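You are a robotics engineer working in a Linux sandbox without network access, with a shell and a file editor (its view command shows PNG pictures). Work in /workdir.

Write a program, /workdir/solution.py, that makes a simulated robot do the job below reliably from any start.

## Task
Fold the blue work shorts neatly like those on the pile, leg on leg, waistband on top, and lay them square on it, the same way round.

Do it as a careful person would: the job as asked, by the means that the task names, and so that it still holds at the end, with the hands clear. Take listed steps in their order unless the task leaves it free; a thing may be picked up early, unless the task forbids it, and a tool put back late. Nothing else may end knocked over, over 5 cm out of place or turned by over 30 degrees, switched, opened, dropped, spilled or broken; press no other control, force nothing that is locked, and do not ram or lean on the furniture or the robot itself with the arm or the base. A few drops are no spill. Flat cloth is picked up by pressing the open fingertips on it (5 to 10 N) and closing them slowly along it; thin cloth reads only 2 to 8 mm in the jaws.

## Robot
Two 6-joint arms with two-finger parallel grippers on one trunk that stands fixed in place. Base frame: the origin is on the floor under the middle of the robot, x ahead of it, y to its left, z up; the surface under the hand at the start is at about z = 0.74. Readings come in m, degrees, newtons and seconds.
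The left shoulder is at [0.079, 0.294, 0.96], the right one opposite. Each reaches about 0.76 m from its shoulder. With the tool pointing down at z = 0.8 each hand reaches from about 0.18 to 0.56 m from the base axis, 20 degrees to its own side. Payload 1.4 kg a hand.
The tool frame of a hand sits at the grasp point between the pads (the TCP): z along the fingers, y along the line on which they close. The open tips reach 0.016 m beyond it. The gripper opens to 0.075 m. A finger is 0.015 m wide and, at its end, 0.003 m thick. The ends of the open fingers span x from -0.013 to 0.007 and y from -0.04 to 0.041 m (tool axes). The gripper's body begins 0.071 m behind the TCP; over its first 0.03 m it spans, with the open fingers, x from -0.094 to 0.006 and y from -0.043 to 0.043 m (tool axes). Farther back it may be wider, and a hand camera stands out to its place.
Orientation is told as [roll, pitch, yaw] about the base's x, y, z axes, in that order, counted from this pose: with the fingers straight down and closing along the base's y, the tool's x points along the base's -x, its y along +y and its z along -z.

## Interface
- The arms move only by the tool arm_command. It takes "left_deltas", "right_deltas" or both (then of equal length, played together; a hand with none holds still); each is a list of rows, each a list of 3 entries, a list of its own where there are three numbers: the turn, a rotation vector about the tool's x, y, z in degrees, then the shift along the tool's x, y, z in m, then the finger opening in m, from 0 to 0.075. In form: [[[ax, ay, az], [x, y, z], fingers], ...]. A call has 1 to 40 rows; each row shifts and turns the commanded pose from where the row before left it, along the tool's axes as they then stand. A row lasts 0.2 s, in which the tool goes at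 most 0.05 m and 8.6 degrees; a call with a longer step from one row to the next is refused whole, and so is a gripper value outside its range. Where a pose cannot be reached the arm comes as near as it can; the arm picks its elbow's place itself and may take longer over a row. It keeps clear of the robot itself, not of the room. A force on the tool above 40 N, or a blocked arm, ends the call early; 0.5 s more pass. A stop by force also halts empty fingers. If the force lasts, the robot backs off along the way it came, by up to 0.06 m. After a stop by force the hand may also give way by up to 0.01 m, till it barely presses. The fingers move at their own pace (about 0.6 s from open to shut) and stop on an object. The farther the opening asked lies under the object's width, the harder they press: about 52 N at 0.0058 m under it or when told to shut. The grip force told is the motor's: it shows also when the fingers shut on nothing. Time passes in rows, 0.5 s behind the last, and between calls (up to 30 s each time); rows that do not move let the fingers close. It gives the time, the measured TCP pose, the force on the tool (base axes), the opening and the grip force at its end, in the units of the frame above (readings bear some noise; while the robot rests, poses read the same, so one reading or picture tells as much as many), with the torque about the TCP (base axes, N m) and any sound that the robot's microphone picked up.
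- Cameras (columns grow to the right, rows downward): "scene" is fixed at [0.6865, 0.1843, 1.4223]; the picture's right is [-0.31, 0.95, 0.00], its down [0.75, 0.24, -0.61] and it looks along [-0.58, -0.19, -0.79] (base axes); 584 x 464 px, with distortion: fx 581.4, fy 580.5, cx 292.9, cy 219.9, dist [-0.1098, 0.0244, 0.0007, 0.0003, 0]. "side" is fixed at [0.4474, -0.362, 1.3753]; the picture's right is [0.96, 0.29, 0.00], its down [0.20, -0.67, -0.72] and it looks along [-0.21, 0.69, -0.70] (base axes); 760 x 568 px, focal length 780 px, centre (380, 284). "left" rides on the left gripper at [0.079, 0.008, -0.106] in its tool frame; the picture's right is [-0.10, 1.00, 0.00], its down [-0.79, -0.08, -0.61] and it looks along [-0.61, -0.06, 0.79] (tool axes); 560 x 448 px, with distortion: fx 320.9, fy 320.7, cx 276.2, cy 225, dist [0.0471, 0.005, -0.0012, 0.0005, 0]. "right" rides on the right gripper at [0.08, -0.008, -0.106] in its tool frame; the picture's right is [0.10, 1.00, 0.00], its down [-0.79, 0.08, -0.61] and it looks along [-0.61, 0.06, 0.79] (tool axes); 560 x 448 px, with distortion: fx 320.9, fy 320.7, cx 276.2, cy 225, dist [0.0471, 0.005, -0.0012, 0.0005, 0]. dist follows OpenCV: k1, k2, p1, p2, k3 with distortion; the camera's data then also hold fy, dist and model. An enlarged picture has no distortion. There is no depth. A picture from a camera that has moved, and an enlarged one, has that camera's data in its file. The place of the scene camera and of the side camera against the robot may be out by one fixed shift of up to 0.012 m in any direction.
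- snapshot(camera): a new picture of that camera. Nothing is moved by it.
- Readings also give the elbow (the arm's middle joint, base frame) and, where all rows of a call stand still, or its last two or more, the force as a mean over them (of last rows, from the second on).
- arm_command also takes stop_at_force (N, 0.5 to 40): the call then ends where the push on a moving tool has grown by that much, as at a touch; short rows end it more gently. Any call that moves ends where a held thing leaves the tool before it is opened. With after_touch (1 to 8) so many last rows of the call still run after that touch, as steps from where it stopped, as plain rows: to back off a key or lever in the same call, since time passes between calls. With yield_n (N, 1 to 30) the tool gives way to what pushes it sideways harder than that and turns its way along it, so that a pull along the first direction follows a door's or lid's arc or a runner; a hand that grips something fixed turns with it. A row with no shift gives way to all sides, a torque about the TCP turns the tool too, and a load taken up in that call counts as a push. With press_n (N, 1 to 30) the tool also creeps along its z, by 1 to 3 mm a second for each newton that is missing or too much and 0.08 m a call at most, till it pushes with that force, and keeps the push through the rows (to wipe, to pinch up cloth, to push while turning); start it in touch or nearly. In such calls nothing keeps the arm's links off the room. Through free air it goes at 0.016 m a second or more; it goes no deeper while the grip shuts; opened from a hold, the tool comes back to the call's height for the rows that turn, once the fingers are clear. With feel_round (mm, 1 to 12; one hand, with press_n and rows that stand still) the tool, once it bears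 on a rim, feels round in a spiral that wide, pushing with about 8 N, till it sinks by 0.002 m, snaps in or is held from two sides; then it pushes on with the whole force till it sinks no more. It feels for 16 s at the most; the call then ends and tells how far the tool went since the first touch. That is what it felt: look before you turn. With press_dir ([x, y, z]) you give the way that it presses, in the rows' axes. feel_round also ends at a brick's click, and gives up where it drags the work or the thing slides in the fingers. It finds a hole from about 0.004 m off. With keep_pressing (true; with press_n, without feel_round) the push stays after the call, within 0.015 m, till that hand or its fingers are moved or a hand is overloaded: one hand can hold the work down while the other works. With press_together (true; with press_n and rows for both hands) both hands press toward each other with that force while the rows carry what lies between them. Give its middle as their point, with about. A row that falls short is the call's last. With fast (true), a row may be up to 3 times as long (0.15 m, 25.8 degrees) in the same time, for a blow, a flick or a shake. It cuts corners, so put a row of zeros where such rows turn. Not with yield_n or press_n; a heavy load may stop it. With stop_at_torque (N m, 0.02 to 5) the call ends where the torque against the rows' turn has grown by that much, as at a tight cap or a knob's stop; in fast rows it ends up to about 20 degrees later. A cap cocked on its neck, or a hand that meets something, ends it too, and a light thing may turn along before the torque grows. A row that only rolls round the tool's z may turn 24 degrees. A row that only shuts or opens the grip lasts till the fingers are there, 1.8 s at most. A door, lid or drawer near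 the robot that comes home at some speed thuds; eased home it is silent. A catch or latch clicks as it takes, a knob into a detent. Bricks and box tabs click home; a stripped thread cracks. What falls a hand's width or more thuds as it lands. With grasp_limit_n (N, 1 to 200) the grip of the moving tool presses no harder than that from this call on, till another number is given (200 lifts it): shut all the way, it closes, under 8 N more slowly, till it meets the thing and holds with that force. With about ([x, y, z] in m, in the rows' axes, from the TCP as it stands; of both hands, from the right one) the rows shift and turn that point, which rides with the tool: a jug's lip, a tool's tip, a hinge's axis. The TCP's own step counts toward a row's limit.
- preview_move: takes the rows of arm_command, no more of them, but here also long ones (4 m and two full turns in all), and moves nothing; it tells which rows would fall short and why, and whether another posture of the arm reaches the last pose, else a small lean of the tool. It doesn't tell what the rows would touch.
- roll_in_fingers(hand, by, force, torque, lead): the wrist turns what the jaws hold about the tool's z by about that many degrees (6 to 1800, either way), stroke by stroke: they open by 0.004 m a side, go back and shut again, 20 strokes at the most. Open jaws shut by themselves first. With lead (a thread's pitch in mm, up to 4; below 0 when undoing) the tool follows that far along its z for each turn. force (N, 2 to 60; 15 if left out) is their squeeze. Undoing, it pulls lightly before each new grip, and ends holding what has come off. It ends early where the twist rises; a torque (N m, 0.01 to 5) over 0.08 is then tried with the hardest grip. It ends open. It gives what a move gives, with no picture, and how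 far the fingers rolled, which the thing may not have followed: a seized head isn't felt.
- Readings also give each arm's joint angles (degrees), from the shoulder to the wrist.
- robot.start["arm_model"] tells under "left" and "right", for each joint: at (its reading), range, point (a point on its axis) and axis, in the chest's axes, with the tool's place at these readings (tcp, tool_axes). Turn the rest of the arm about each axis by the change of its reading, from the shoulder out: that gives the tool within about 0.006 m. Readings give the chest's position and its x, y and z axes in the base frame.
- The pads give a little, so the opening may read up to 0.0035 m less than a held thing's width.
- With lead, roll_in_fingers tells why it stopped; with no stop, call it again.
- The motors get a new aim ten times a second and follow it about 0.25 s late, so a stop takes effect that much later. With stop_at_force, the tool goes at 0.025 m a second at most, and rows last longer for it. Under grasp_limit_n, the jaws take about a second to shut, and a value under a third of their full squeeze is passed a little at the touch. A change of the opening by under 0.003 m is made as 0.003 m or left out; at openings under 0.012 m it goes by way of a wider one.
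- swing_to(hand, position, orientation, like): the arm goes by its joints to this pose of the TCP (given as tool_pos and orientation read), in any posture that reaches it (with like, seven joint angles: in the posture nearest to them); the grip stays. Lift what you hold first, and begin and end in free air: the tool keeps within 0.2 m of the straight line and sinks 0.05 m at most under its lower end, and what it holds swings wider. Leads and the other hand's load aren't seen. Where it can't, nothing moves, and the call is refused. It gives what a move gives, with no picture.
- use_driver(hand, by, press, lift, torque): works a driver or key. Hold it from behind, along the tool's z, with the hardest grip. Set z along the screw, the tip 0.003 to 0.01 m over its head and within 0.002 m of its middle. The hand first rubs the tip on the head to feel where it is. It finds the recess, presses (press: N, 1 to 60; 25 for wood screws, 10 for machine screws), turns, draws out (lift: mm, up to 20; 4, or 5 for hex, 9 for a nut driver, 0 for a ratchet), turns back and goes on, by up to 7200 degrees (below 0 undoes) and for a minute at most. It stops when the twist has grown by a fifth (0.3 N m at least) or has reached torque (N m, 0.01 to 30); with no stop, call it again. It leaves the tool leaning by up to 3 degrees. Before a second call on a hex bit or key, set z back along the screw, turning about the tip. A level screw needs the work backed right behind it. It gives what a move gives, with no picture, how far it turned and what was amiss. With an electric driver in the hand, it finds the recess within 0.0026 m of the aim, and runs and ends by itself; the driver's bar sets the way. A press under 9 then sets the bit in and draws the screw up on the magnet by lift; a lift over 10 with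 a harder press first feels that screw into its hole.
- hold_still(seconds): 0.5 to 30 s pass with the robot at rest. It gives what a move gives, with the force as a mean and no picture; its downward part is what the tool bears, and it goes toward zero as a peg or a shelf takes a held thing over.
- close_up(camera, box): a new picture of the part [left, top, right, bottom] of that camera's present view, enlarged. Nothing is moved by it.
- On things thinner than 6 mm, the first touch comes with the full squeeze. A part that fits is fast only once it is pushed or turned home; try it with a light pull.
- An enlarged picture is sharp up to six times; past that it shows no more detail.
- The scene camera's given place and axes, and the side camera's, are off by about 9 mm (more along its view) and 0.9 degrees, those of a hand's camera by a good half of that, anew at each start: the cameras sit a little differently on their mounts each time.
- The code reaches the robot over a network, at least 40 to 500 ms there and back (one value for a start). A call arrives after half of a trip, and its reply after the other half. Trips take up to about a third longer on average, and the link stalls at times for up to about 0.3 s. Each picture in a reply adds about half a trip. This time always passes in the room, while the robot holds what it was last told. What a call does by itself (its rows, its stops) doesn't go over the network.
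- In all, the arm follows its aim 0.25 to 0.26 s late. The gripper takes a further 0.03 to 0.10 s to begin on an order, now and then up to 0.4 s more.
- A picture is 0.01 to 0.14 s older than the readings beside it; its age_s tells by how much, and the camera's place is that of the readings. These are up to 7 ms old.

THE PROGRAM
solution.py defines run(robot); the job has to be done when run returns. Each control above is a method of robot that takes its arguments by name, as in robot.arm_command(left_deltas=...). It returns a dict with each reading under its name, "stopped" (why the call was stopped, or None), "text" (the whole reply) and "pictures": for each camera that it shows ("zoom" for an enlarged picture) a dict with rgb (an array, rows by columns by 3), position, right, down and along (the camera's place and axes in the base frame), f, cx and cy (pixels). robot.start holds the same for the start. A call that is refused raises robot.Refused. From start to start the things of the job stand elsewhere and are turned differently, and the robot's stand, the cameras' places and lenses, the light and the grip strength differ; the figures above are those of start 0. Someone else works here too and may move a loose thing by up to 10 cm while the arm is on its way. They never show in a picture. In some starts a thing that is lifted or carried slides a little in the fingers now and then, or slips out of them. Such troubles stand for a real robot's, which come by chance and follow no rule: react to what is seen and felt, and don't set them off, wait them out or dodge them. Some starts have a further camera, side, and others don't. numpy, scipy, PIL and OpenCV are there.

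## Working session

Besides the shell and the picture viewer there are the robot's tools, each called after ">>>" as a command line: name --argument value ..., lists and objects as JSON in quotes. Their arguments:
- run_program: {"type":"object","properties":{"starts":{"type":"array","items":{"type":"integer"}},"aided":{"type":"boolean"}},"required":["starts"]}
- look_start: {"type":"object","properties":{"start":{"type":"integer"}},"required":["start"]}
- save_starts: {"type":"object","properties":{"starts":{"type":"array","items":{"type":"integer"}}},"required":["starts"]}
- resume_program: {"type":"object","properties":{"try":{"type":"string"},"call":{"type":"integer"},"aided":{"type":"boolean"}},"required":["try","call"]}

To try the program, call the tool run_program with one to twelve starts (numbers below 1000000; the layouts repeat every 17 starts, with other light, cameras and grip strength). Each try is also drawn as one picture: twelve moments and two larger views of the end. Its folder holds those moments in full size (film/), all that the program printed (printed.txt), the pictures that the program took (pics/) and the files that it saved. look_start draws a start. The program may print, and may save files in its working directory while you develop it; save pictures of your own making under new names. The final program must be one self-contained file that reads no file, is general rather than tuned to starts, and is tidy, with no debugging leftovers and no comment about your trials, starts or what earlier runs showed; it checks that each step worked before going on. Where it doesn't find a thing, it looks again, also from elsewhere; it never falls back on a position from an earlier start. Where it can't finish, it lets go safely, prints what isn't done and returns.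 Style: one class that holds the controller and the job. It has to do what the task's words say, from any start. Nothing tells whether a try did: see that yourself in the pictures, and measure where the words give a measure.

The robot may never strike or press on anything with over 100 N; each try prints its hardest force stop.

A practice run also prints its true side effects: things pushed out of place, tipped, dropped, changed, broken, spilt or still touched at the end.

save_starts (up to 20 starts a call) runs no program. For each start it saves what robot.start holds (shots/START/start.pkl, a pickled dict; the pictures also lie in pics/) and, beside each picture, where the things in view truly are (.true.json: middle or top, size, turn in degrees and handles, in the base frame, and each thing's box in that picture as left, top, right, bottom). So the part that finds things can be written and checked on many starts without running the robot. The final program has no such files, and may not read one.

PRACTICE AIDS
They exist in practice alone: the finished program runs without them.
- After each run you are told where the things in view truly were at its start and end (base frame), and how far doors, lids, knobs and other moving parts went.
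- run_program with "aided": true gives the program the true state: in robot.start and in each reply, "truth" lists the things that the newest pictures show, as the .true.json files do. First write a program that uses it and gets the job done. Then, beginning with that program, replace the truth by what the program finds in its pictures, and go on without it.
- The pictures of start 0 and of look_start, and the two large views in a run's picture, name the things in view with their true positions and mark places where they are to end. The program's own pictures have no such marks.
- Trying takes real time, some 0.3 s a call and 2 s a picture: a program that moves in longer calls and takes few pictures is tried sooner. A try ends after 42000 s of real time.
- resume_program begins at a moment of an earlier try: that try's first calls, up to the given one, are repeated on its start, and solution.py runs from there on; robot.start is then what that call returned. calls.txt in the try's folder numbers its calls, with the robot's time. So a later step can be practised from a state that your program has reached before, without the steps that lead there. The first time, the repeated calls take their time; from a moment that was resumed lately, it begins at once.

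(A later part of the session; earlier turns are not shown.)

```bash
cd /workdir; cat src/c_job.py
```

```text
    def find(self, outline, pose, part=None, heights=(TABLE, TABLE), least_seen=0.3):
        """Where a thing lies now. If it isn't near pose, look for it from other places."""
        views = self.look()
        found = fit(views, outline, pose, heights, part)
        for states in SURVEY[::-1]:
            if found.seen > least_seen and found.bare < 0.12:
                return found.pose
            free = [hand for hand in BOTH if not self.holds(hand)]
            self.travel(self.plan_hands(free, states, [1, 1, 1, 0.2, 0.2, 0.2]), free, height=0.9)
            views = views[-4:] + self.look()
            guess = search(views, outline, heights[1], pose[2] + np.arange(-30, 31, 5))
            found = max((fit(views, outline, start, heights, part) for start in (pose, guess)),
                        key=lambda result: result.seen - 2 * result.bare)
        raise RuntimeError("the shorts or the pile don't lie as they should")

    def look_at(self, hands, spots, yaws):
        """Take the hands' cameras to where they look down on these spots."""
        wanted = self.now()
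        for hand, spot, yaw in zip(hands, spots, yaws):
            wanted[hand] = [*spot, 1.0, yaw, 0, -18]
        goal = self.plan_hands(hands, wanted, [0.6, 0.6, 1.5, 0.1, 0.2, 0.15])
        self.travel(goal, hands, OPEN, 0.87)

    def study(self, camera, views):
        """Learn a camera's colours and mount from its views; gives those worth keeping."""
        self.gains[camera] = white_balance(views)
        views = [read_view(view, self.gains[camera]) for view in views]
        if camera in FIXED:
            return [max(views, key=lambda view: view.cloth.sum())]
        hand = HANDS.index(camera)
        self.mount[hand] = self.mount_shift(views)
        for view in views:
            view.centre = view.centre + view.tool @ self.mount[hand]
        return views

    def survey(self):
        """Find the shorts and the pile, and measure the errors of arms and cameras by them."""
        for _ in range(3):
            self.bias[:], self.mount[:], shots, views = 0, 0, [], []
            for states in SURVEY:
                self.travel(states, opening=OPEN, height=0.9)
                shots.append(self.snap(self.cameras))
            for camera, own in zip(self.cameras, zip(*shots)):
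                views += self.study(camera, own)
            guess = search(views, SPREAD, TABLE, np.arange(-30, 31, 5))
            found = fit(views, SPREAD, guess, doubt=(0.08, 10), learn=True)
            if found.seen > 0.7 and found.bare < 0.1:
                self.bias = found.errors
                views = [nudged(view, view.errors @ self.bias) for view in views]
                self.pile = self.find_pile(views, found.pose)
                return found.pose
        raise RuntimeError("no spread shorts were found")

    def find_pile(self, views, shorts):
        beside = place(shorts, SPREAD)[:, 1].min()
        guess = search(views, FOLDED, PILE_TOP, np.arange(-20, 21, 5), beside)
        return fit(views, FOLDED, guess, PILE_EDGES).pose

    # Taking hold.

    def aim(self, hand, pose, spot, yaw, opening, finger, lean=25):
        """The states for a pinch whose finger that stays put is as near to spot as it can be."""
        states = self.now()
        states[hand, 3] = pose[2] + yaw
        for _ in range(2):
            middle = place(pose, spot) - finger * opening / 2 * unit(states[hand, 3] + 90)
            states[hand] = [*middle, TABLE, pose[2] + yaw, 0, lean]
            states = self.plan_hands([hand], states, [8, 8, 300, 0.3, 100, 0.15], 0.035)
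        return states

    def finger_spot(self, hand, states, pose, opening, finger):
        return local(pose, states[hand, :2] + finger * opening / 2 * unit(states[hand, 3] + 90))

    def take(self, hand, pose, part, spot, yaw, opening):
        """Pinch up the spread shorts with the right finger at spot; gives the spot it holds."""
        for attempt in range(4):
            states = self.aim(hand, pose, spot, yaw, opening, -1)
            states[hand, 2] += 0.05
            self.travel(states, [hand], opening, 0.83)
            found = fit(self.look(), SPREAD, pose, part=part, doubt=(0.01, 2))
            if found.bare < 0.15:
                self.touch(hand, self.aim(hand, found.pose, spot, yaw, opening, -1), 7 + attempt)
                held = self.finger_spot(hand, self.now(), found.pose, opening, -1)
                if self.gather(hand, 7 + attempt, -1):
                    return held
                self.play([self.now()], [hand], opening=opening)
                opening = min(opening + 0.01, OPEN)
            self.rise([hand], 0.12)
            pose = self.find(SPREAD, pose, part)
        raise RuntimeError("the " + HANDS[hand] + " hand gets no hold of the shorts")

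    def draw_near(self, pose):
        """Slide shorts that lie far off toward the robot, until the left hand reaches the waist."""
        for _ in range(3):
            excess = np.linalg.norm(place(pose, WAIST) - SHOULDERS[LEFT, :2]) - 0.608
            if excess < 0.018:
                return pose
            self.slide(RIGHT, self.aim(RIGHT, pose, [0.065, 0.085], 60, 0, 0), [-excess, 0])
            self.travel(SURVEY[-1], [RIGHT], OPEN, 0.88)
            pose = self.find(SPREAD, pose - [0.8 * excess, 0, 0])
        raise RuntimeError("the shorts can't be drawn into reach")

    def take_hem(self, pose):
        """The right hand takes the left leg's outer corner, after sliding it into reach."""
        def corner(points):
            return (points[:, 0] < 0.12) & (points[:, 1] > 0.22)

        spot, yaw, opening = np.array([0.065, 0.297]), 72, 0.06
        for _ in range(3):
            states = self.aim(RIGHT, pose, spot, yaw, opening, -1)
            short = spot[1] - self.finger_spot(RIGHT, states, pose, opening, -1)[1]
            if short < 0.015:
                break
            shift = (short + 0.03) * unit(pose[2] - 78)
            self.slide(RIGHT, states, shift)
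            pose = self.find(SPREAD, pose + np.r_[0.8 * shift, 0], corner)
        return self.take(RIGHT, pose, corner, spot, yaw, opening)

    def take_waist(self, pose, hem):
        """The right hand makes room, and the left one takes the waist's edge."""
        def waist(points):
            return (points[:, 0] > 0.3) & (points[:, 1] > -0.05)

        wanted = self.now()
        wanted[LEFT] = [*place(pose, WAIST), TABLE, pose[2] - 15, 0, 30]
        wanted[RIGHT, :3] = *place(pose, [hem[0] + 0.005, 0.21]), TABLE + 0.05
        goal = self.plan([wanted], [[8, 8, 300, 0.3, 100, 0.3], [3, 0.8, 3, 0.1, 0.2, 0.1]],
                         headroom=0.035)[0]
        self.rise([RIGHT], 0.02)
        self.play([goal], [RIGHT], 0.025)
        self.keep_hold([RIGHT])
        return self.take(LEFT, pose, waist, WAIST, -20, 0.045)

    def keep_hold(self, hands):
        if not all(self.holds(hand) for hand in hands):
            raise Upset("the cloth has slipped out of the fingers")

    # The first fold.

    def arc(self, base, held, start, short):
        """The path on which the hands take the held edge over to the other side of base."""
        share = np.linspace(0, 1, len(ARC))
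        wanted = np.zeros((len(ARC), 2, 6))
        short = np.clip(1.4 * share - 0.1, 0, 1)[:, None, None] * short
        for hand, (along, across) in enumerate(held):
            spots = np.c_[along + 0 * share, across * ARC[:, 0]] + short[:, hand]
            wanted[:, hand, :2] = place(base, spots)
            wanted[:, hand, 2] = TABLE + across * ARC[:, 1] - short[:, hand, 1] * ARC[:, 1]
            wanted[:, hand, 3] = start[hand, 3] + (base[2] - start[hand, 3]) * share
            wanted[:, hand, 4] = 30 * share
            wanted[:, hand, 5] = start[hand, 5] * (1 - share * (hand == RIGHT))
        weights = np.tile([2, 1.5, 2, 0.12, 0.1, 0.08], (len(ARC), 2, 1))
        weights[-2:] = [8, 8, 8, 0.2, 0.2, 0.08]
        return self.plan(wanted, weights, [1, 1, 1, 0.3, 0.3, 0.3])

    def find_base(self, base, doubt):
        """Where the right half lies while the hands hold up the left one."""
        seam = np.c_[place(base, [[0.48, 0], [0, 0.035]]), [TABLE, TABLE]]
        sheet = np.linspace(*np.linspace(seam, self.now()[:, :3], 7)[1:].swapaxes(0, 1), 12)
        views = [without(view, sheet.reshape(-1, 3)) for view in self.look()]
        return fit(views, SPREAD, base, part=lambda points: points[:, 1] < -0.01, doubt=doubt).pose

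    def lag(self, base):
        """The bottom half's pose, and how far the top leg's inner edge sticks out beyond it."""
        def inseam(points):
            return (np.abs(points[:, 0] - 0.085) < 0.07) & (points[:, 1] > -0.04)

        views = self.look()
        base = fit(views, HALVED, base, part=lambda p: p[:, 1] < -0.05, doubt=(0.015, 3)).pose
        guess = base + np.r_[0.015 * unit(base[2] + 90), 0]
        top = fit(views, HALVED, guess, HALVED_EDGES, inseam, (0.025, 3))
        return base, local(base, place(top.pose, [0.085, 0]))[1] if top.seen > 0.4 else 0.007

    def lay_over(self, base, held, start, short):
        """Lay the held half over a little short, see by how much, and lay it again to match."""
        reach, way = held - [0, 0.008], [1, 2, 3, 4]
        for attempt in range(3):
            self.play(self.arc(base, reach, start, short)[way], speed=0.03, settle=1)
            self.keep_hold(BOTH)
            base = self.find_base(base, (0.015, 3))
            path = self.arc(base, reach, start, short)
            self.rest = path[-1]
            self.play(path[5:], speed=0.025, settle=1)
            base, lag = self.lag(base)
            if lag < (0.003, 0.008, 1)[attempt]:
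                return base
            reach[RIGHT, 1] += min(lag + 0.005, 0.05) / 1.8
            reach[LEFT, 1] = held[LEFT, 1] + 0.5 * (reach - held)[RIGHT, 1]
            way = [5, 4, 3, 2, 3, 4]

    def fold_leg_on_leg(self, pose):
        """Fold the left half over on the right one; gives the pose of the halved shorts."""
        nearest = max(0.2, pose[0] - 0.065)
        pose = self.draw_near(pose)
        hem = self.take_hem(pose)
        # The fold and the pinches take up some cloth, so each hand ends this far off its mark.
        short = np.array([[0.012, 0.011], [-0.012, 0.029 + 0.0006 * self.now()[RIGHT, 5]]])
        held, start = np.array([self.take_waist(pose, hem), hem]), self.now()

        def stretch(base):
            return np.linalg.norm(place(base, held[LEFT] * [1, -1]) - SHOULDERS[LEFT, :2])

        goal = np.array([nearest, max(pose[1], 0.04 + 0.35 * pose[1]), 0])
        while stretch(goal) > 0.67 and goal[2] < 30:
            goal[2] += 1
        for _ in range(3):
            here, there = self.now(), self.arc(goal, held, start, short)[0]
            between = here + (there - here) * [0.15, 0.15, 0.55, 0.4, 0.4, 0.4]
            weights = np.array([300, 1, 300])[:, None, None] * [1, 1, 1, 0.2, 0.2, 0.2]
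            self.play(self.plan([here, between, there], weights, 0.1)[1:], speed=0.03, settle=1)
            self.keep_hold(BOTH)
            base = self.find_base(goal - [0, 0.01, 0.2 * goal[2]], (0.03, 6))
            if stretch(base) < 0.7:
                break
            goal[2] += 6
        base = self.lay_over(base, held, start, short)
        self.let_go(BOTH, 0.05)
        return self.find_halved(base)

    def find_halved(self, pose):
        spots = place(pose, [[0.33, 0.08], [0.05, -0.25]])
        self.look_at(BOTH, spots, [pose[2] - 70, pose[2]])
        return self.find(HALVED, pose, heights=HALVED_EDGES, least_seen=0.6)

    def smooth_edge(self, pose):
        """The left hand holds the cloth down while the right one strokes the top layer outward."""
        held = None
        for hold, start, end, opening in STROKES:
            hands = [RIGHT] if hold == held else BOTH
            if held and hold != held:
                self.rise([LEFT], 0.04)
            spots = place(pose, [hold, start])
            wanted = np.c_[spots, [[TABLE, pose[2] - 80, 0, 30], [TABLE, pose[2] - 90, 0, -10]]]
            weights = [[8, 8, 300, 0.2, 100, 0.2], [8, 2, 300, 0.3, 100, 0.15]]
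            states = self.plan_hands(hands, wanted, weights, 0.035)
            self.travel(raised(states, 0.03), hands, opening, 0.8 if held else 0.84)
            for hand in hands:
                self.touch(hand, states, (5, 2)[hand])
            held, stroke = hold, np.array([self.now()] * 5)
            way = place(pose, end) - stroke[0, RIGHT, :2]
            room = local(self.pile, stroke[0, RIGHT])[1] - 0.04
            way *= min(1, room / -(way @ unit(self.pile[2] + 90)))
            stroke[:, RIGHT, :2] += np.outer([0, 0.05, 0.35, 0.7, 1], way)
            stroke[:, RIGHT, 2] += 0.006
            stroke = self.plan(stroke, [[300] * 6, [8, 2, 300, 0.3, 100, 0.15]], 0.3)
            self.play(stroke, [RIGHT], 0.02)
            self.rise([RIGHT], 0.06)
        self.rise([LEFT], 0.06)
        return self.find_halved(pose)

    # The second fold.

    def take_across(self, pose):
        """Pinch up both layers at both ends of the second fold; gives the spots held."""
        for attempt in range(3):
            spots = place(pose, [[CROSS, -0.028], [CROSS, 0.022 - half_width(CROSS)]])
            wanted = np.c_[spots, [[TABLE + 0.003, pose[2] - 90, 0, lean] for lean in (35, 0)]]
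            states = self.plan([wanted], [20, 20, 300, 1, 100, 0.2], headroom=0.035)[0]
            self.travel(raised(states, 0.04), opening=OPEN)
            if fit(self.look(), HALVED, pose, HALVED_EDGES, doubt=(0.005, 1)).bare < 0.15:
                for hand in BOTH:
                    self.touch(hand, states, 7 + attempt)
                held = local(pose, self.now())
                if all(self.gather(hand, 7 + attempt) for hand in (RIGHT, LEFT)):
                    return held
                self.play([self.now()], opening=OPEN, settle=1)
                self.rise(BOTH)
            pose = self.find_halved(pose)
        raise RuntimeError("the hands get no hold of the halved shorts")

    def lay_states(self, pose, slant, held):
        """The states along LAY for a pair that is to lie at pose, drawn taut on the way.

        It is laid on a slant, its left edge first, which keeps the left hand within its reach.
        """
        slant = slant * LAY[:, 2]
        wanted = np.zeros((len(LAY), 2, 6))
        for hand, across in enumerate(held[:, 1]):
            hanging = LAY[:, 0] * unit(slant)[0] + (held[LEFT, 1] - across) * unit(slant)[1]
            spots = ((hanging - 0.045) * unit(slant)).T + np.outer(LAY[:, 1], [1, 0])
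            # The thick left end of the fold bulges toward the robot, so it is laid farther off.
            spots += [(0.005, 0)[hand], across - 0.003]
            wanted[:, hand, :2] = place(pose, spots)
            wanted[:, hand, 2] = PILE_TOP + hanging
            wanted[:, hand, 3] = pose[2] - 90 + slant
            wanted[:, hand, 4] = np.linspace(0, 35, len(LAY))
            wanted[:, hand, 5] = (35, 0)[hand] + slant
        return wanted

    def landing(self, held):
        """The pose nearest to the pile's, and the least slant, within the left hand's reach."""
        for tow in np.arange(0, 0.25, 0.01):
            pose = self.pile + np.r_[tow * unit(self.pile[2] + 61), 0]
            for slant in range(8, 44, 2):
                tips = self.lay_states(pose, slant, held)[:, LEFT, :3]
                if np.linalg.norm(tips - SHOULDERS[LEFT], axis=1).max() < REACH:
                    return pose, slant
        raise RuntimeError("the pile lies out of reach")

    def carry_path(self, lay, held):
        """Up from the table, over the pile, and down toward the robot, with the fold kept taut."""
        span = np.linalg.norm(held[LEFT] - held[RIGHT])

        def taut(states):
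            line = states[..., RIGHT, :3] - states[..., LEFT, :3]
            slack = np.linalg.norm(line, axis=-1, keepdims=True) - span
            twist = states[..., 3] - heading(line)[..., None]
            return np.concatenate([3000 * slack, [0.2, 0.5] * twist], -1)

        start = self.now()
        up = start + (lay[0] - start) * np.array([0, 0, 0.03, 0.12, 0.3, 0.55, 0.8])[:, None, None]
        up[..., 2] += np.array([0, 0.05, 0.13, 0.19, 0.22, 0.15, 0.07])[:, None]
        wanted = np.r_[up[1:], lay]
        weights = np.tile([0.4, 0.4, 3, 0, 0.12, 0.15], (len(wanted), 2, 1))
        weights[0, :, :3], weights[-len(lay):, :, :3] = 3, 10
        path = self.plan(wanted, weights, [1.5, 1.5, 3, 0.5, 0.5, 0.5], taut)
        return path[:len(up)], path[len(up):]

    def look_at_pile(self):
        self.look_at([RIGHT], [place(self.pile, [0.13, -0.06])], [self.pile[2] - 90])

    def fold_onto_pile(self, pose):
        """Lift the halved shorts by the second fold, and lay them on the pile legs first."""
        self.look_at_pile()
        self.pile = self.find(FOLDED, self.pile, heights=PILE_EDGES)
        held = self.take_across(pose)
        if fit(self.look(), FOLDED, self.pile, PILE_EDGES, doubt=(0.003, 0.5)).bare > 0.25:
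            raise Upset("the pile has been moved")
        pose, slant = self.landing(held)
        carry, lay = self.carry_path(self.lay_states(pose, slant, held), held)
        for part in (carry[:2], carry[2:]):
            self.play(part, speed=0.035, settle=3)
            self.keep_hold(BOTH)
        self.make_good(carry[-1])
        self.rest = lay[-1]
        self.play(lay[:3], speed=0.016)
        self.play(lay[3:], speed=0.016, settle=1)
        self.make_good(lay[-1])
        self.let_go([LEFT])
        self.tow(local(self.pile, pose))
        pinch = self.now()[RIGHT, :2]
        self.let_go([RIGHT])
        self.travel(self.plan_hands([LEFT], SURVEY[-1], 1), [LEFT], OPEN, 0.88)
        for spot in (pinch, place(self.pile, [0.025, -0.035])):
            self.pat(spot)

    def tow(self, offset):
        """The right hand draws the pair the rest of the way, across first to keep it square."""
        if offset[1] < 0.001:
            return
        # The cloth trails a little behind the hand.
        way = offset + np.minimum(0.007, 0.4 * offset)
        path = np.array([self.now()] * 2)
        path[:, RIGHT, :2] -= place([0, 0, self.pile[2]], [[0, way[1]], way])
        path = self.plan(path, [[300] * 6, [10, 10, 10, 0.2, 0.2, 0.2]])
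        self.rest = path[-1]
        self.play(path, [RIGHT], 0.015, settle=1)
        self.make_good(path[-1], [RIGHT])

    def over_pile(self, spot, yaw):
        """The states in which the right fingertips are on the pair at spot."""
        wanted = [*spot, PILE_TOP + 0.012, self.pile[2] + yaw, 0, 0]
        return self.plan_hands([RIGHT], wanted, [8, 8, 300, 0.3, 100, 0.3])

    def pat(self, spot):
        """Press down what a pinch or a fold has left standing."""
        states = self.over_pile(spot, -90)
        self.travel(raised(states, 0.04), [RIGHT], 0.015)
        self.touch(RIGHT, states, 6)
        self.rise([RIGHT], 0.08)

    def square_up(self):
        """See how far the pair sticks out over the pile, and slide its waistband into line."""
        for attempt in range(3):
            self.look_at_pile()
            beyond = overhang(self.look("right")[0], self.pile)
            if not beyond[1] > 0.014 or attempt == 2:
                break
            states = self.over_pile(place(self.pile, [0.235, -0.11]), 0)
            self.slide(RIGHT, states, min(1.5 * beyond[1], 0.04) * unit(self.pile[2] - 90), 3)
        if np.any(beyond > 0.025):
            raise RuntimeError(f"the shorts stick out {np.nanmax(beyond):.3f} m over the pile")

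    # The job.

    def persist(self, fold, pose, find_again):
        """Make a fold. If that is upset, put the cloth back, find it and begin again."""
        for _ in range(2):
            try:
                return fold(pose)
            except Upset:
                self.put_down()
                pose = find_again(pose)
        return fold(pose)

    def give_up(self):
        try:
            self.put_down()
        except (RuntimeError, self.robot.Refused):
            still = [[[0, 0, 0], [0, 0, 0], OPEN]]
            self.robot.arm_command(left_deltas=still, right_deltas=still)

    def run(self):
        task = "finding the shorts"
        try:
            pose = self.survey()
            task = "folding them leg on leg"
            pose = self.persist(self.fold_leg_on_leg, pose, lambda near: self.find(SPREAD, near))
            pose = self.smooth_edge(pose)
            task = "folding them across and laying them square on the pile"
            self.persist(self.fold_onto_pile, pose, self.find_halved)
            self.square_up()
        except (RuntimeError, ValueError, self.robot.Refused) as trouble:
            print(f"Not done, from this step on: {task} ({trouble}).")
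            self.give_up()


def run(robot):
    ShortsFolder(robot).run()
```

```bash
cd /workdir; cat src/a_geometry.py
```

```text
"""Fold the work shorts leg on leg, then across, and lay them square on the pile.

A hand's state is [x, y, z of the fingertips, yaw, lean across the jaws, lean along them].
A pose on the table is [x, y, heading]. Lengths are in m, angles in degrees.
"""
from types import SimpleNamespace

import cv2
import numpy as np
from scipy.linalg import block_diag
from scipy.optimize import least_squares
from scipy.spatial import cKDTree
from scipy.spatial.transform import Rotation as Rot

HANDS = ("left", "right")
LEFT, RIGHT = 0, 1
BOTH = (LEFT, RIGHT)
FIXED = ("scene", "side")
OPEN = 0.075
REACH = 0.772  # of the fingertips from the shoulder
TABLE = 0.742  # top of one layer of cloth on the table
PILE_TOP = 0.772
# Heights at which a camera sees a thing's outline: on the near side, and on the far side.
HALVED_EDGES = (0.743, 0.748)
PILE_EDGES = (0.744, 0.767)
CLOTH_TINT = np.array([-0.217, -0.037, 0.253])  # its log red, green and blue in white light

# Outlines, clockwise: along from the hems to the waistband, and to the left of the centre seam.
HALF = np.array([
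    [0.19, 0], [0.186, 0.009], [0.168, 0.017], [0, 0.0355], [0, 0.317], [0.168, 0.303],
    [0.19, 0.288], [0.225, 0.286], [0.265, 0.277], [0.325, 0.259], [0.365, 0.243],
    [0.405, 0.223], [0.443, 0.199], [0.48, 0.199], [0.48, 0]])
SPREAD = np.r_[HALF, HALF[-2:0:-1] * [1, -1]]
HALVED = HALF[::-1] * [1, -1]
CROSS = 0.211  # where the second fold runs
WAIST = np.array([0.43, 0.172])  # where the left hand takes the waist's edge
# A folded pair, from the corner where its two folds meet.
FOLDED = np.array([
    [0, 0], [0.278, 0], [0.278, -0.199], [0.241, -0.199], [0.202, -0.224], [0.202, -0.317],
    [0.034, -0.303], [0.012, -0.288], [0, -0.287]])

# States of both hands from which the table is first looked at.
SURVEY = np.array([
    [[0.31, 0.28, 0.93, 34, -27, -15], [0.34, -0.27, 1.04, 100, -28, 5]],
    [[0.28, 0.02, 0.96, 45, -19, 6], [0.37, -0.44, 0.93, 49, 14, 34]],
    [[0.30, 0.02, 0.92, -94, 19, 0], [0.30, -0.42, 1.0, -60, 0, 12]],
    [[0.32, 0.45, 0.95, -32, -12, 20], [0.32, 0.0, 0.93, -48, 15, 10]],
    [[0.43, 0.37, 1.0, -78, 8, 24], [0.37, -0.38, 0.98, 49, 10, 30]]])
# The way of a held edge over the centre seam: across and up, in shares of its distance from it.
ARC = np.array([[0.62, 0.62], [0.35, 0.86], [0.03, 1], [-0.17, 0.88], [-0.45, 0.66],
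                [-0.74, 0.43], [-0.92, 0.23], [-0.99, 0.07]])
# Smoothing strokes on the halved shorts: where the other hand holds, from, to, and jaw opening.
STROKES = (([0.22, -0.035], [0.33, -0.125], [0.33, -0.3], OPEN),
           ([0.22, -0.035], [0.2, -0.155], [0.2, -0.33], OPEN),
           ([0.11, -0.09], [0.075, -0.225], [0.02, -0.35], 0.045))
# The way of the held cross fold down to the pile: the length that still hangs, how far the
# pair has still to be drawn, and the share of the slant at which it is laid.
LAY = np.array([[0.295, 0.068, 1], [0.245, 0.068, 1], [0.19, 0.068, 1], [0.13, 0.068, 1],
                [0.078, 0.062, 0.7], [0.042, 0.058, 0.35], [0.02, 0.055, 0]])

# The robot's shape, as balls [x, y, z, radius] on upper arm, forearm, wrist and hand.
DOWN = np.diag([-1.0, 1.0, -1.0])
TIPS = np.array([-0.003, 0, 0.016])
SHOULDERS = np.array([[0.06, 0.3, 0.96], [0.06, -0.3, 0.96]])
ARM_BALLS = np.array([
    [0, 0, 0.255, 0.055], [-0.007, 0, 0.157, 0.052], [-0.049, 0, 0.03, 0.081],
    [-0.034, 0, 0.125, 0.036], [-0.014, 0, 0.192, 0.037], [0, 0, 0.253, 0.052],
    [-0.066, 0, 0.074, 0.037], [0.025, 0, 0.076, 0.025]])
HAND_BALLS = np.array([
    [-0.045, 0, -0.155, 0.034], [-0.043, 0, -0.198, 0.031], [-0.084, 0.051, -0.062, 0.014],
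    [-0.084, -0.051, -0.062, 0.014], [-0.015, 0.035, -0.09, 0.016], [-0.015, -0.035, -0.09, 0.016],
    [0.097, 0, -0.12, 0.008], [0.048, 0, -0.125, 0.01], [0.08, 0, -0.108, 0.02],
    [-0.05, 0, -0.06, 0.015], [0, 0.04, -0.012, 0.01], [0, -0.04, -0.012, 0.01]])
BALLS = np.r_[ARM_BALLS, HAND_BALLS]
BALL_LINK = np.array([0, 0, 1, 1, 1, 1, 2, 2] + [3] * len(HAND_BALLS))
MARGIN = 0.02

# Spread of the errors that the survey measures.
JOINT_SIGMA = np.radians([0.7, 0.7, 0.7, 3.5, 3.5, 3.5])
SHIFT_SIGMA = 0.005
MOUNT_SIGMA = np.radians(0.6)
FIXED_SIGMA = np.array([0.012, 0.012, 0.012, 0.007, 0.007, 0.007])
UNKNOWNS = 36  # twelve for each arm and six for each fixed camera


class Upset(RuntimeError):
    """Something has slipped or been moved, so that a fold has to be begun again."""


def unit(angle):
    return np.array([np.cos(np.radians(angle)), np.sin(np.radians(angle))])


def heading(vector):
    return np.degrees(np.arctan2(vector[..., 1], vector[..., 0]))


def place(pose, points):
    """Points of a thing that lies at pose, in base coordinates."""
    return np.asarray(points, float) @ [unit(pose[2]), unit(pose[2] + 90)] + pose[:2]


def local(pose, points):
    """The inverse of place."""
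    return (np.asarray(points)[..., :2] - pose[:2]) @ np.c_[unit(pose[2]), unit(pose[2] + 90)]


def half_width(along):
    return np.interp(along, *HALF[4:-1].T)


def trace(outline, step=0.004):
    """Evenly spaced points on an outline, and their outward normals."""
    points, normals = [], []
    for a, b in zip(outline, np.roll(outline, -1, 0)):
        length = np.linalg.norm(b - a)
        n = int(np.ceil(length / step))
        points.append(a + np.outer((np.arange(n) + 0.5) / n, b - a))
        normals.append(np.tile([a[1] - b[1], b[0] - a[0]], (n, 1)) / length)
    return np.concatenate(points), np.concatenate(normals)


def raised(states, height):
    return states + height * np.array([0, 0, 1, 0, 0, 0])


def rotation(vectors):
    return Rot.from_rotvec(vectors.reshape(-1, 3)).as_matrix().reshape(vectors.shape + (3,))


def tool_axes(states):
    angles = states[..., 3:].reshape(-1, 3) * [1, 1, -1]
    axes = Rot.from_euler("ZXY", angles, degrees=True).as_matrix() @ DOWN
    return axes.reshape(states.shape[:-1] + (3, 3))


def state_of(tips, axes):
    return np.r_[tips, Rot.from_matrix(axes @ DOWN).as_euler("ZXY", degrees=True) * [1, 1, -1]]


def box_distance(offsets, half_sizes):
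    outside = np.abs(offsets) - half_sizes
    return np.linalg.norm(np.maximum(outside, 0), axis=-1) + np.minimum(outside.max(-1), 0)


def linkage(hand, tips, axes):
    """Inverse kinematics: origins and axes of the links, and the room left in each joint."""
    upper, fore, neck = 0.264, 0.2522, 0.074
    up = np.array([0, 0, 1.0])
    tcp = tips - axes @ TIPS
    wrist = tcp - axes @ [0.0434, 0, 0.1665] - SHOULDERS[hand]
    azimuth = np.arctan2(wrist[..., 1], wrist[..., 0])
    out = np.stack([np.cos(azimuth), np.sin(azimuth), 0 * azimuth], -1)
    side = np.cross(up, out)
    fingers = axes[..., 2]
    pitch = np.arctan2((fingers * out).sum(-1), fingers[..., 2]) % (2 * np.pi)
    far = (wrist * out).sum(-1) - 0.02 - neck * np.sin(pitch)
    high = wrist[..., 2] - neck * np.cos(pitch)
    span = np.hypot(far, high)
    bend = np.arccos(np.clip((span ** 2 - upper ** 2 - fore ** 2) / (2 * upper * fore), -1, 1))
    lift = np.arctan2(far, high) - np.arctan2(fore * np.sin(bend), upper + fore * np.cos(bend))
    origins, frames = [SHOULDERS[hand] + 0.02 * out], []
    for angle, length in ((lift, upper), (lift + bend, fore), (pitch, neck)):
        along = np.sin(angle)[..., None] * out + np.cos(angle)[..., None] * up
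        frames.append(np.stack([np.cross(side, along), side, along], -1))
        origins.append(origins[-1] + length * along)
    elbow = np.degrees(bend) + 13.77
    nod = np.degrees(pitch - lift) - elbow
    sway = np.degrees(np.arcsin(np.clip((fingers * side).sum(-1), -1, 1)))
    roll = heading(np.einsum("...i,...ij->...j", frames[2][..., 0], axes))
    room = np.stack([125 - np.abs(np.degrees(azimuth)), np.degrees(lift) + 70, 170 - elbow,
                     89 - np.abs(nod), 87 - np.abs(sway), 120 - np.abs(roll)], -1)
    return SimpleNamespace(
        origins=np.stack(origins[:3] + [tcp], -2), frames=np.stack(frames + [axes], -3),
        pivots=np.stack([SHOULDERS[hand] + 0 * out] + origins + origins[3:], -2),
        hinges=np.stack([up + 0 * out, side, side, side, frames[2][..., 0], fingers], -2),
        room=np.concatenate([0.003 * room, 0.523 - span[..., None]], -1))


def jacobian(hand, tips, axes):
    """Turn and shift of the fingertips for each radian of each joint."""
    arm = linkage(hand, tips, axes)
    shift = np.cross(arm.hinges, tips[..., None, :] - arm.pivots)
    return np.concatenate([arm.hinges, shift], -1).swapaxes(-1, -2)


def trunk_distance(centres):
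    """Distance from the robot's platform and from the feet of its arms."""
    platform = box_distance(centres - [-0.2, 0, 0.834], [0.362, 0.427, 0.04])
    foot = np.abs(centres - [0.06, 0, 0.92]) - [0, 0.3, 0.06]
    foot[..., 2] = np.maximum(foot[..., 2], 0)
    return np.minimum(platform, np.linalg.norm(foot, axis=-1) - 0.065)


def project(view, points):
    """Pixels at which a camera sees these points; far outside where it can't see them."""
    seen = (points - view.centre) @ view.axes.T
    flat = seen[:, :2] / np.maximum(seen[:, 2:], 1e-3)
    x, y = flat.T
    r2 = x * x + y * y
    k1, k2, p1, p2, k3 = view.distortion
    bent = flat * (1 + r2 * (k1 + r2 * (k2 + r2 * k3)))[:, None]
    bent += np.c_[2 * p1 * x * y + p2 * (r2 + 2 * x * x), p1 * (r2 + 2 * y * y) + 2 * p2 * x * y]
    pixels = bent * np.diag(view.lens)[:2] + view.lens[:2, 2]
    pixels[(seen[:, 2] < 0.01) | (r2 > 2.5)] = -1e4
    return pixels


def rays_at(view, pixels):
    """Directions, in the camera's axes, of these pixels."""
    if not len(pixels):
        return np.zeros((0, 3))
    flat = cv2.undistortPoints(pixels.reshape(-1, 1, 2), view.lens, view.distortion)[:, 0]
    return np.c_[flat, np.ones(len(flat))]


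def look_up(mask, pixels):
    column, row = np.round(pixels).astype(int).T
    inside = (column >= 0) & (row >= 0) & (column < mask.shape[1]) & (row < mask.shape[0])
    return inside & mask[np.clip(row, 0, mask.shape[0] - 1), np.clip(column, 0, mask.shape[1] - 1)]


def make_view(picture):
    """A picture with its camera."""
    return SimpleNamespace(
        image=cv2.GaussianBlur(picture["rgb"].astype(np.float32), (0, 0), 0.9),
        lens=np.array([[picture["f"], 0, picture["cx"]],
                       [0, picture.get("fy", picture["f"]), picture["cy"]], [0, 0, 1.0]]),
        distortion=np.array(picture.get("dist", np.zeros(5)), float),
        axes=np.array([picture["right"], picture["down"], picture["along"]]),
        centre=np.array(picture["position"], float))


def white_balance(views):
    """Gains that take out a camera's colour cast, judged by the blue cloth in its views."""
    tints = []
    for view in views:
        colours = view.image[::2, ::2].reshape(-1, 3)
        colours = np.log(colours[np.abs(colours.max(1) - 143) < 107] + 4)
        order = np.argsort(colours[:, 0] - colours[:, 2])
        if len(order) > 5000:
            bluest = colours[order[len(order) // 25:len(order) // 7]]
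            tints.append(np.median(bluest - bluest.mean(1, keepdims=True), axis=0))
    tints.sort(key=lambda tint: tint[2] - tint[0])
    return np.exp(CLOTH_TINT - tints[-2]) if len(tints) > 1 else np.ones(3)


def read_view(view, gains):
    """Add to a view where it shows blue cloth and bare table, and the edges between them."""
    red, green, blue = np.moveaxis(view.image * gains, 2, 0)
    glare = view.image[..., 0] > 230
    blueness = np.where(glare, -0.2, (blue - red) / (blue + red + 10))
    view.cloth = (blueness > 0.085) & (green < 0.93 * blue)
    view.wood = (blueness < -0.1) & (red > green) & ~glare
    if view.wood.any():
        view.wood &= red > 0.42 * np.percentile(red[view.wood], 70)
    view.wood |= glare & (blue < 0.85 * red)
    solid = (blueness > 0) & (cv2.dilate(view.cloth.astype(np.uint8), np.ones((5, 5))) > 0)
    solid = cv2.morphologyEx(solid.astype(np.uint8), cv2.MORPH_OPEN, np.ones((3, 3)))
    rim = solid > cv2.erode(solid, cv2.getStructuringElement(cv2.MORPH_CROSS, (3, 3)))
    slope_y, slope_x = np.gradient(cv2.GaussianBlur(solid.astype(np.float32), (0, 0), 2.5))
    normals = -np.c_[slope_x[rim], slope_y[rim]]
    normals /= np.linalg.norm(normals, axis=1, keepdims=True) + 1e-9
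    pixels = np.argwhere(rim)[:, ::-1] + 0.5 * normals
    clean = np.any([look_up(view.wood | glare, pixels + far * normals) for far in (4, 7)], axis=0)
    clean &= look_up(view.cloth, pixels - 5 * normals)
    pixels, normals = pixels[clean][::3], normals[clean][::3]
    view.edges = rays_at(view, pixels)
    view.beside = rays_at(view, pixels + np.c_[normals[:, 1], -normals[:, 0]])
    return view


def votes_at(views, points):
    """1 where the views show these points on cloth, -1 on bare table, 0 where they can't tell."""
    votes = np.zeros(len(points), np.float32)
    for view in views:
        pixels = project(view, points)
        votes += look_up(view.cloth, pixels).astype(int) - look_up(view.wood, pixels)
    return np.sign(votes)


def nudged(view, error):
    """The view with its camera turned about its pivot by error[:3] and shifted by error[3:]."""
    turn = rotation(error[:3])
    centre = view.pivot + turn @ (view.centre - view.pivot) + error[3:]
    changes = dict(axes=view.axes @ turn.T, centre=centre, pivot=view.pivot + error[3:])
    return SimpleNamespace(**{**vars(view), **changes})


def on_level(view, rays, height):
    """Where rays meet a level, and how deep in the view that is."""
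    rays = rays @ view.axes
    depth = (height - view.centre[2]) / np.minimum(rays[:, 2], -0.05)
    return view.centre[:2] + rays[:, :2] * depth[:, None], depth


def search(views, outline, height, headings, leftmost=0.7):
    """The pose at which an outline best covers cloth that has bare table around it."""
    cell = 0.008
    xs, ys = np.arange(0, 1, cell), np.arange(-1.1, leftmost + 0.08, cell)
    grid = np.stack(np.meshgrid(xs, ys, [height], indexing="ij"), -1).reshape(-1, 3)
    votes = votes_at(views, grid).reshape(len(xs), len(ys))
    found = []
    for angle in headings:
        corners = place([0, 0, angle], outline)
        origin = corners.min(0) - 5 * cell
        corners = np.round((corners - origin) / cell).astype(np.int32)
        shape = cv2.fillPoly(np.zeros(corners.max(0) + 6, np.float32), [corners[:, ::-1]], 1)
        shape = 3 * shape - 2 * cv2.dilate(shape, np.ones((9, 9)))
        scores = cv2.matchTemplate(votes, shape, cv2.TM_CCORR)
        i, j = np.unravel_index(scores.argmax(), scores.shape)
        found.append((scores[i, j], xs[i] - origin[0], ys[j] - origin[1], angle))
    return np.array(max(found)[1:])


def fit(views, outline, pose, heights=(TABLE, TABLE), part=None, doubt=(0.05, 10), learn=False):
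    """Match an outline, or a part of it, with the edges in the views.

    heights are those of the edges that face a camera and of those that face away. With learn,
    the errors of arms and cameras are found too. The result has the pose, these errors, the
    share of the outline that was seen, and the share that lies on bare table instead of cloth.
    """
    points, normals = trace(outline)
    if part is not None:
        keep = part(points)
        points, normals = points[keep], normals[keep]
    tree = cKDTree(np.c_[points, 0.06 * normals])
    spread = np.array([doubt[0], doubt[0], doubt[1]])
    shared = 3 + UNKNOWNS * learn
    x = np.zeros(shared + 6 * len(views))
    steps = np.r_[1e-4, 1e-4, 0.01, np.full(6, 1e-4)]

    def lay(view, rays, height, change):
        ground, depth = on_level(nudged(view, change[3:]), rays, height)
        return local(pose + change[:3], ground), depth

    gates = np.array([0.06, 0.04, 0.025, 0.015, 0.01, 0.007])
    for gate in np.repeat(gates[gates <= max(1.3 * doubt[0], 0.025)], 2):
        hessian, gradient, matched, settled = np.eye(len(x)), x.copy(), [np.ones((1, 2))], []
        for i, view in enumerate(views):
            basis = np.zeros((9, len(x)))
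            basis[:3, :3] = np.diag(spread)
            basis[3:, 3:shared] = view.errors[:, :shared - 3]
            basis[3:, shared + 6 * i:shared + 6 * i + 6] = np.diag(view.noise)
            change = basis @ x
            settled.append(nudged(view, change[3:]))
            edges, depth = lay(view, view.edges, heights[0], change)
            tangent = lay(view, view.beside, heights[0], change)[0] - edges
            outward = tangent[:, ::-1] * [1, -1]
            outward /= np.linalg.norm(outward, axis=1, keepdims=True) + 1e-12
            sight = edges - local(pose + change[:3], view.centre)
            height = np.where((outward * sight).sum(1) < 0, *heights)
            edges = lay(view, view.edges, height, change)[0]
            near = tree.query(np.c_[edges, 0.06 * outward])[1]
            good = np.linalg.norm(edges - points[near], axis=1) < gate + 0.002
            good &= ((outward * normals[near]).sum(1) > 0.5) & (depth < 1.2)
            near, depth = near[good], depth[good]
            laid = [lay(view, view.edges[good], height[good], change + step)[0]
                    for step in np.r_[[np.zeros(9)], np.diag(steps)]]
            gaps = ((np.array(laid) - points[near]) * normals[near]).sum(-1)
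            slope = (gaps[1:] - gaps[0]).T / steps @ basis
            weight = 150 * depth / view.lens[0, 0] / (0.0015 + 0.003 * depth) ** 2
            weight /= 1 + (3 * gaps[0] / gate) ** 2
            hessian += slope.T @ (slope * weight[:, None])
            gradient += slope.T @ (weight * gaps[0])
            matched.append(edges[good])
        x -= np.linalg.solve(hessian, gradient)
    pose = pose + spread * x[:3]
    seen = (cKDTree(np.concatenate(matched)).query(points)[0] < 0.008).mean()
    inner = np.c_[place(pose, points - 0.023 * normals), np.full(len(points), heights[1])]
    bare = (votes_at(settled, inner) < 0).mean()
    return SimpleNamespace(pose=pose, errors=x[3:shared], seen=seen, bare=bare)


def without(view, points):
    """The view without the edges whose rays pass near these points."""
    rays = view.edges @ view.axes
    rays /= np.linalg.norm(rays, axis=1, keepdims=True)
    passing = np.linalg.norm(np.cross(rays[:, None], points - view.centre), axis=-1)
    keep = passing.min(1, initial=1) > 0.045
    view.edges, view.beside = view.edges[keep], view.beside[keep]
    return view


def overhang(view, pose):
    """How far cloth sticks out beyond a folded pair at pose: far, left, near and right."""
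    edges = local(pose, on_level(view, view.edges, PILE_TOP + 0.008)[0])
    beyond = np.c_[edges - FOLDED.max(0), FOLDED.min(0) - edges]
    beyond = np.sort(beyond[beyond.max(1) < 0.12], axis=0)
    return beyond[-4] if len(beyond) > 30 else np.full(4, np.nan)
```

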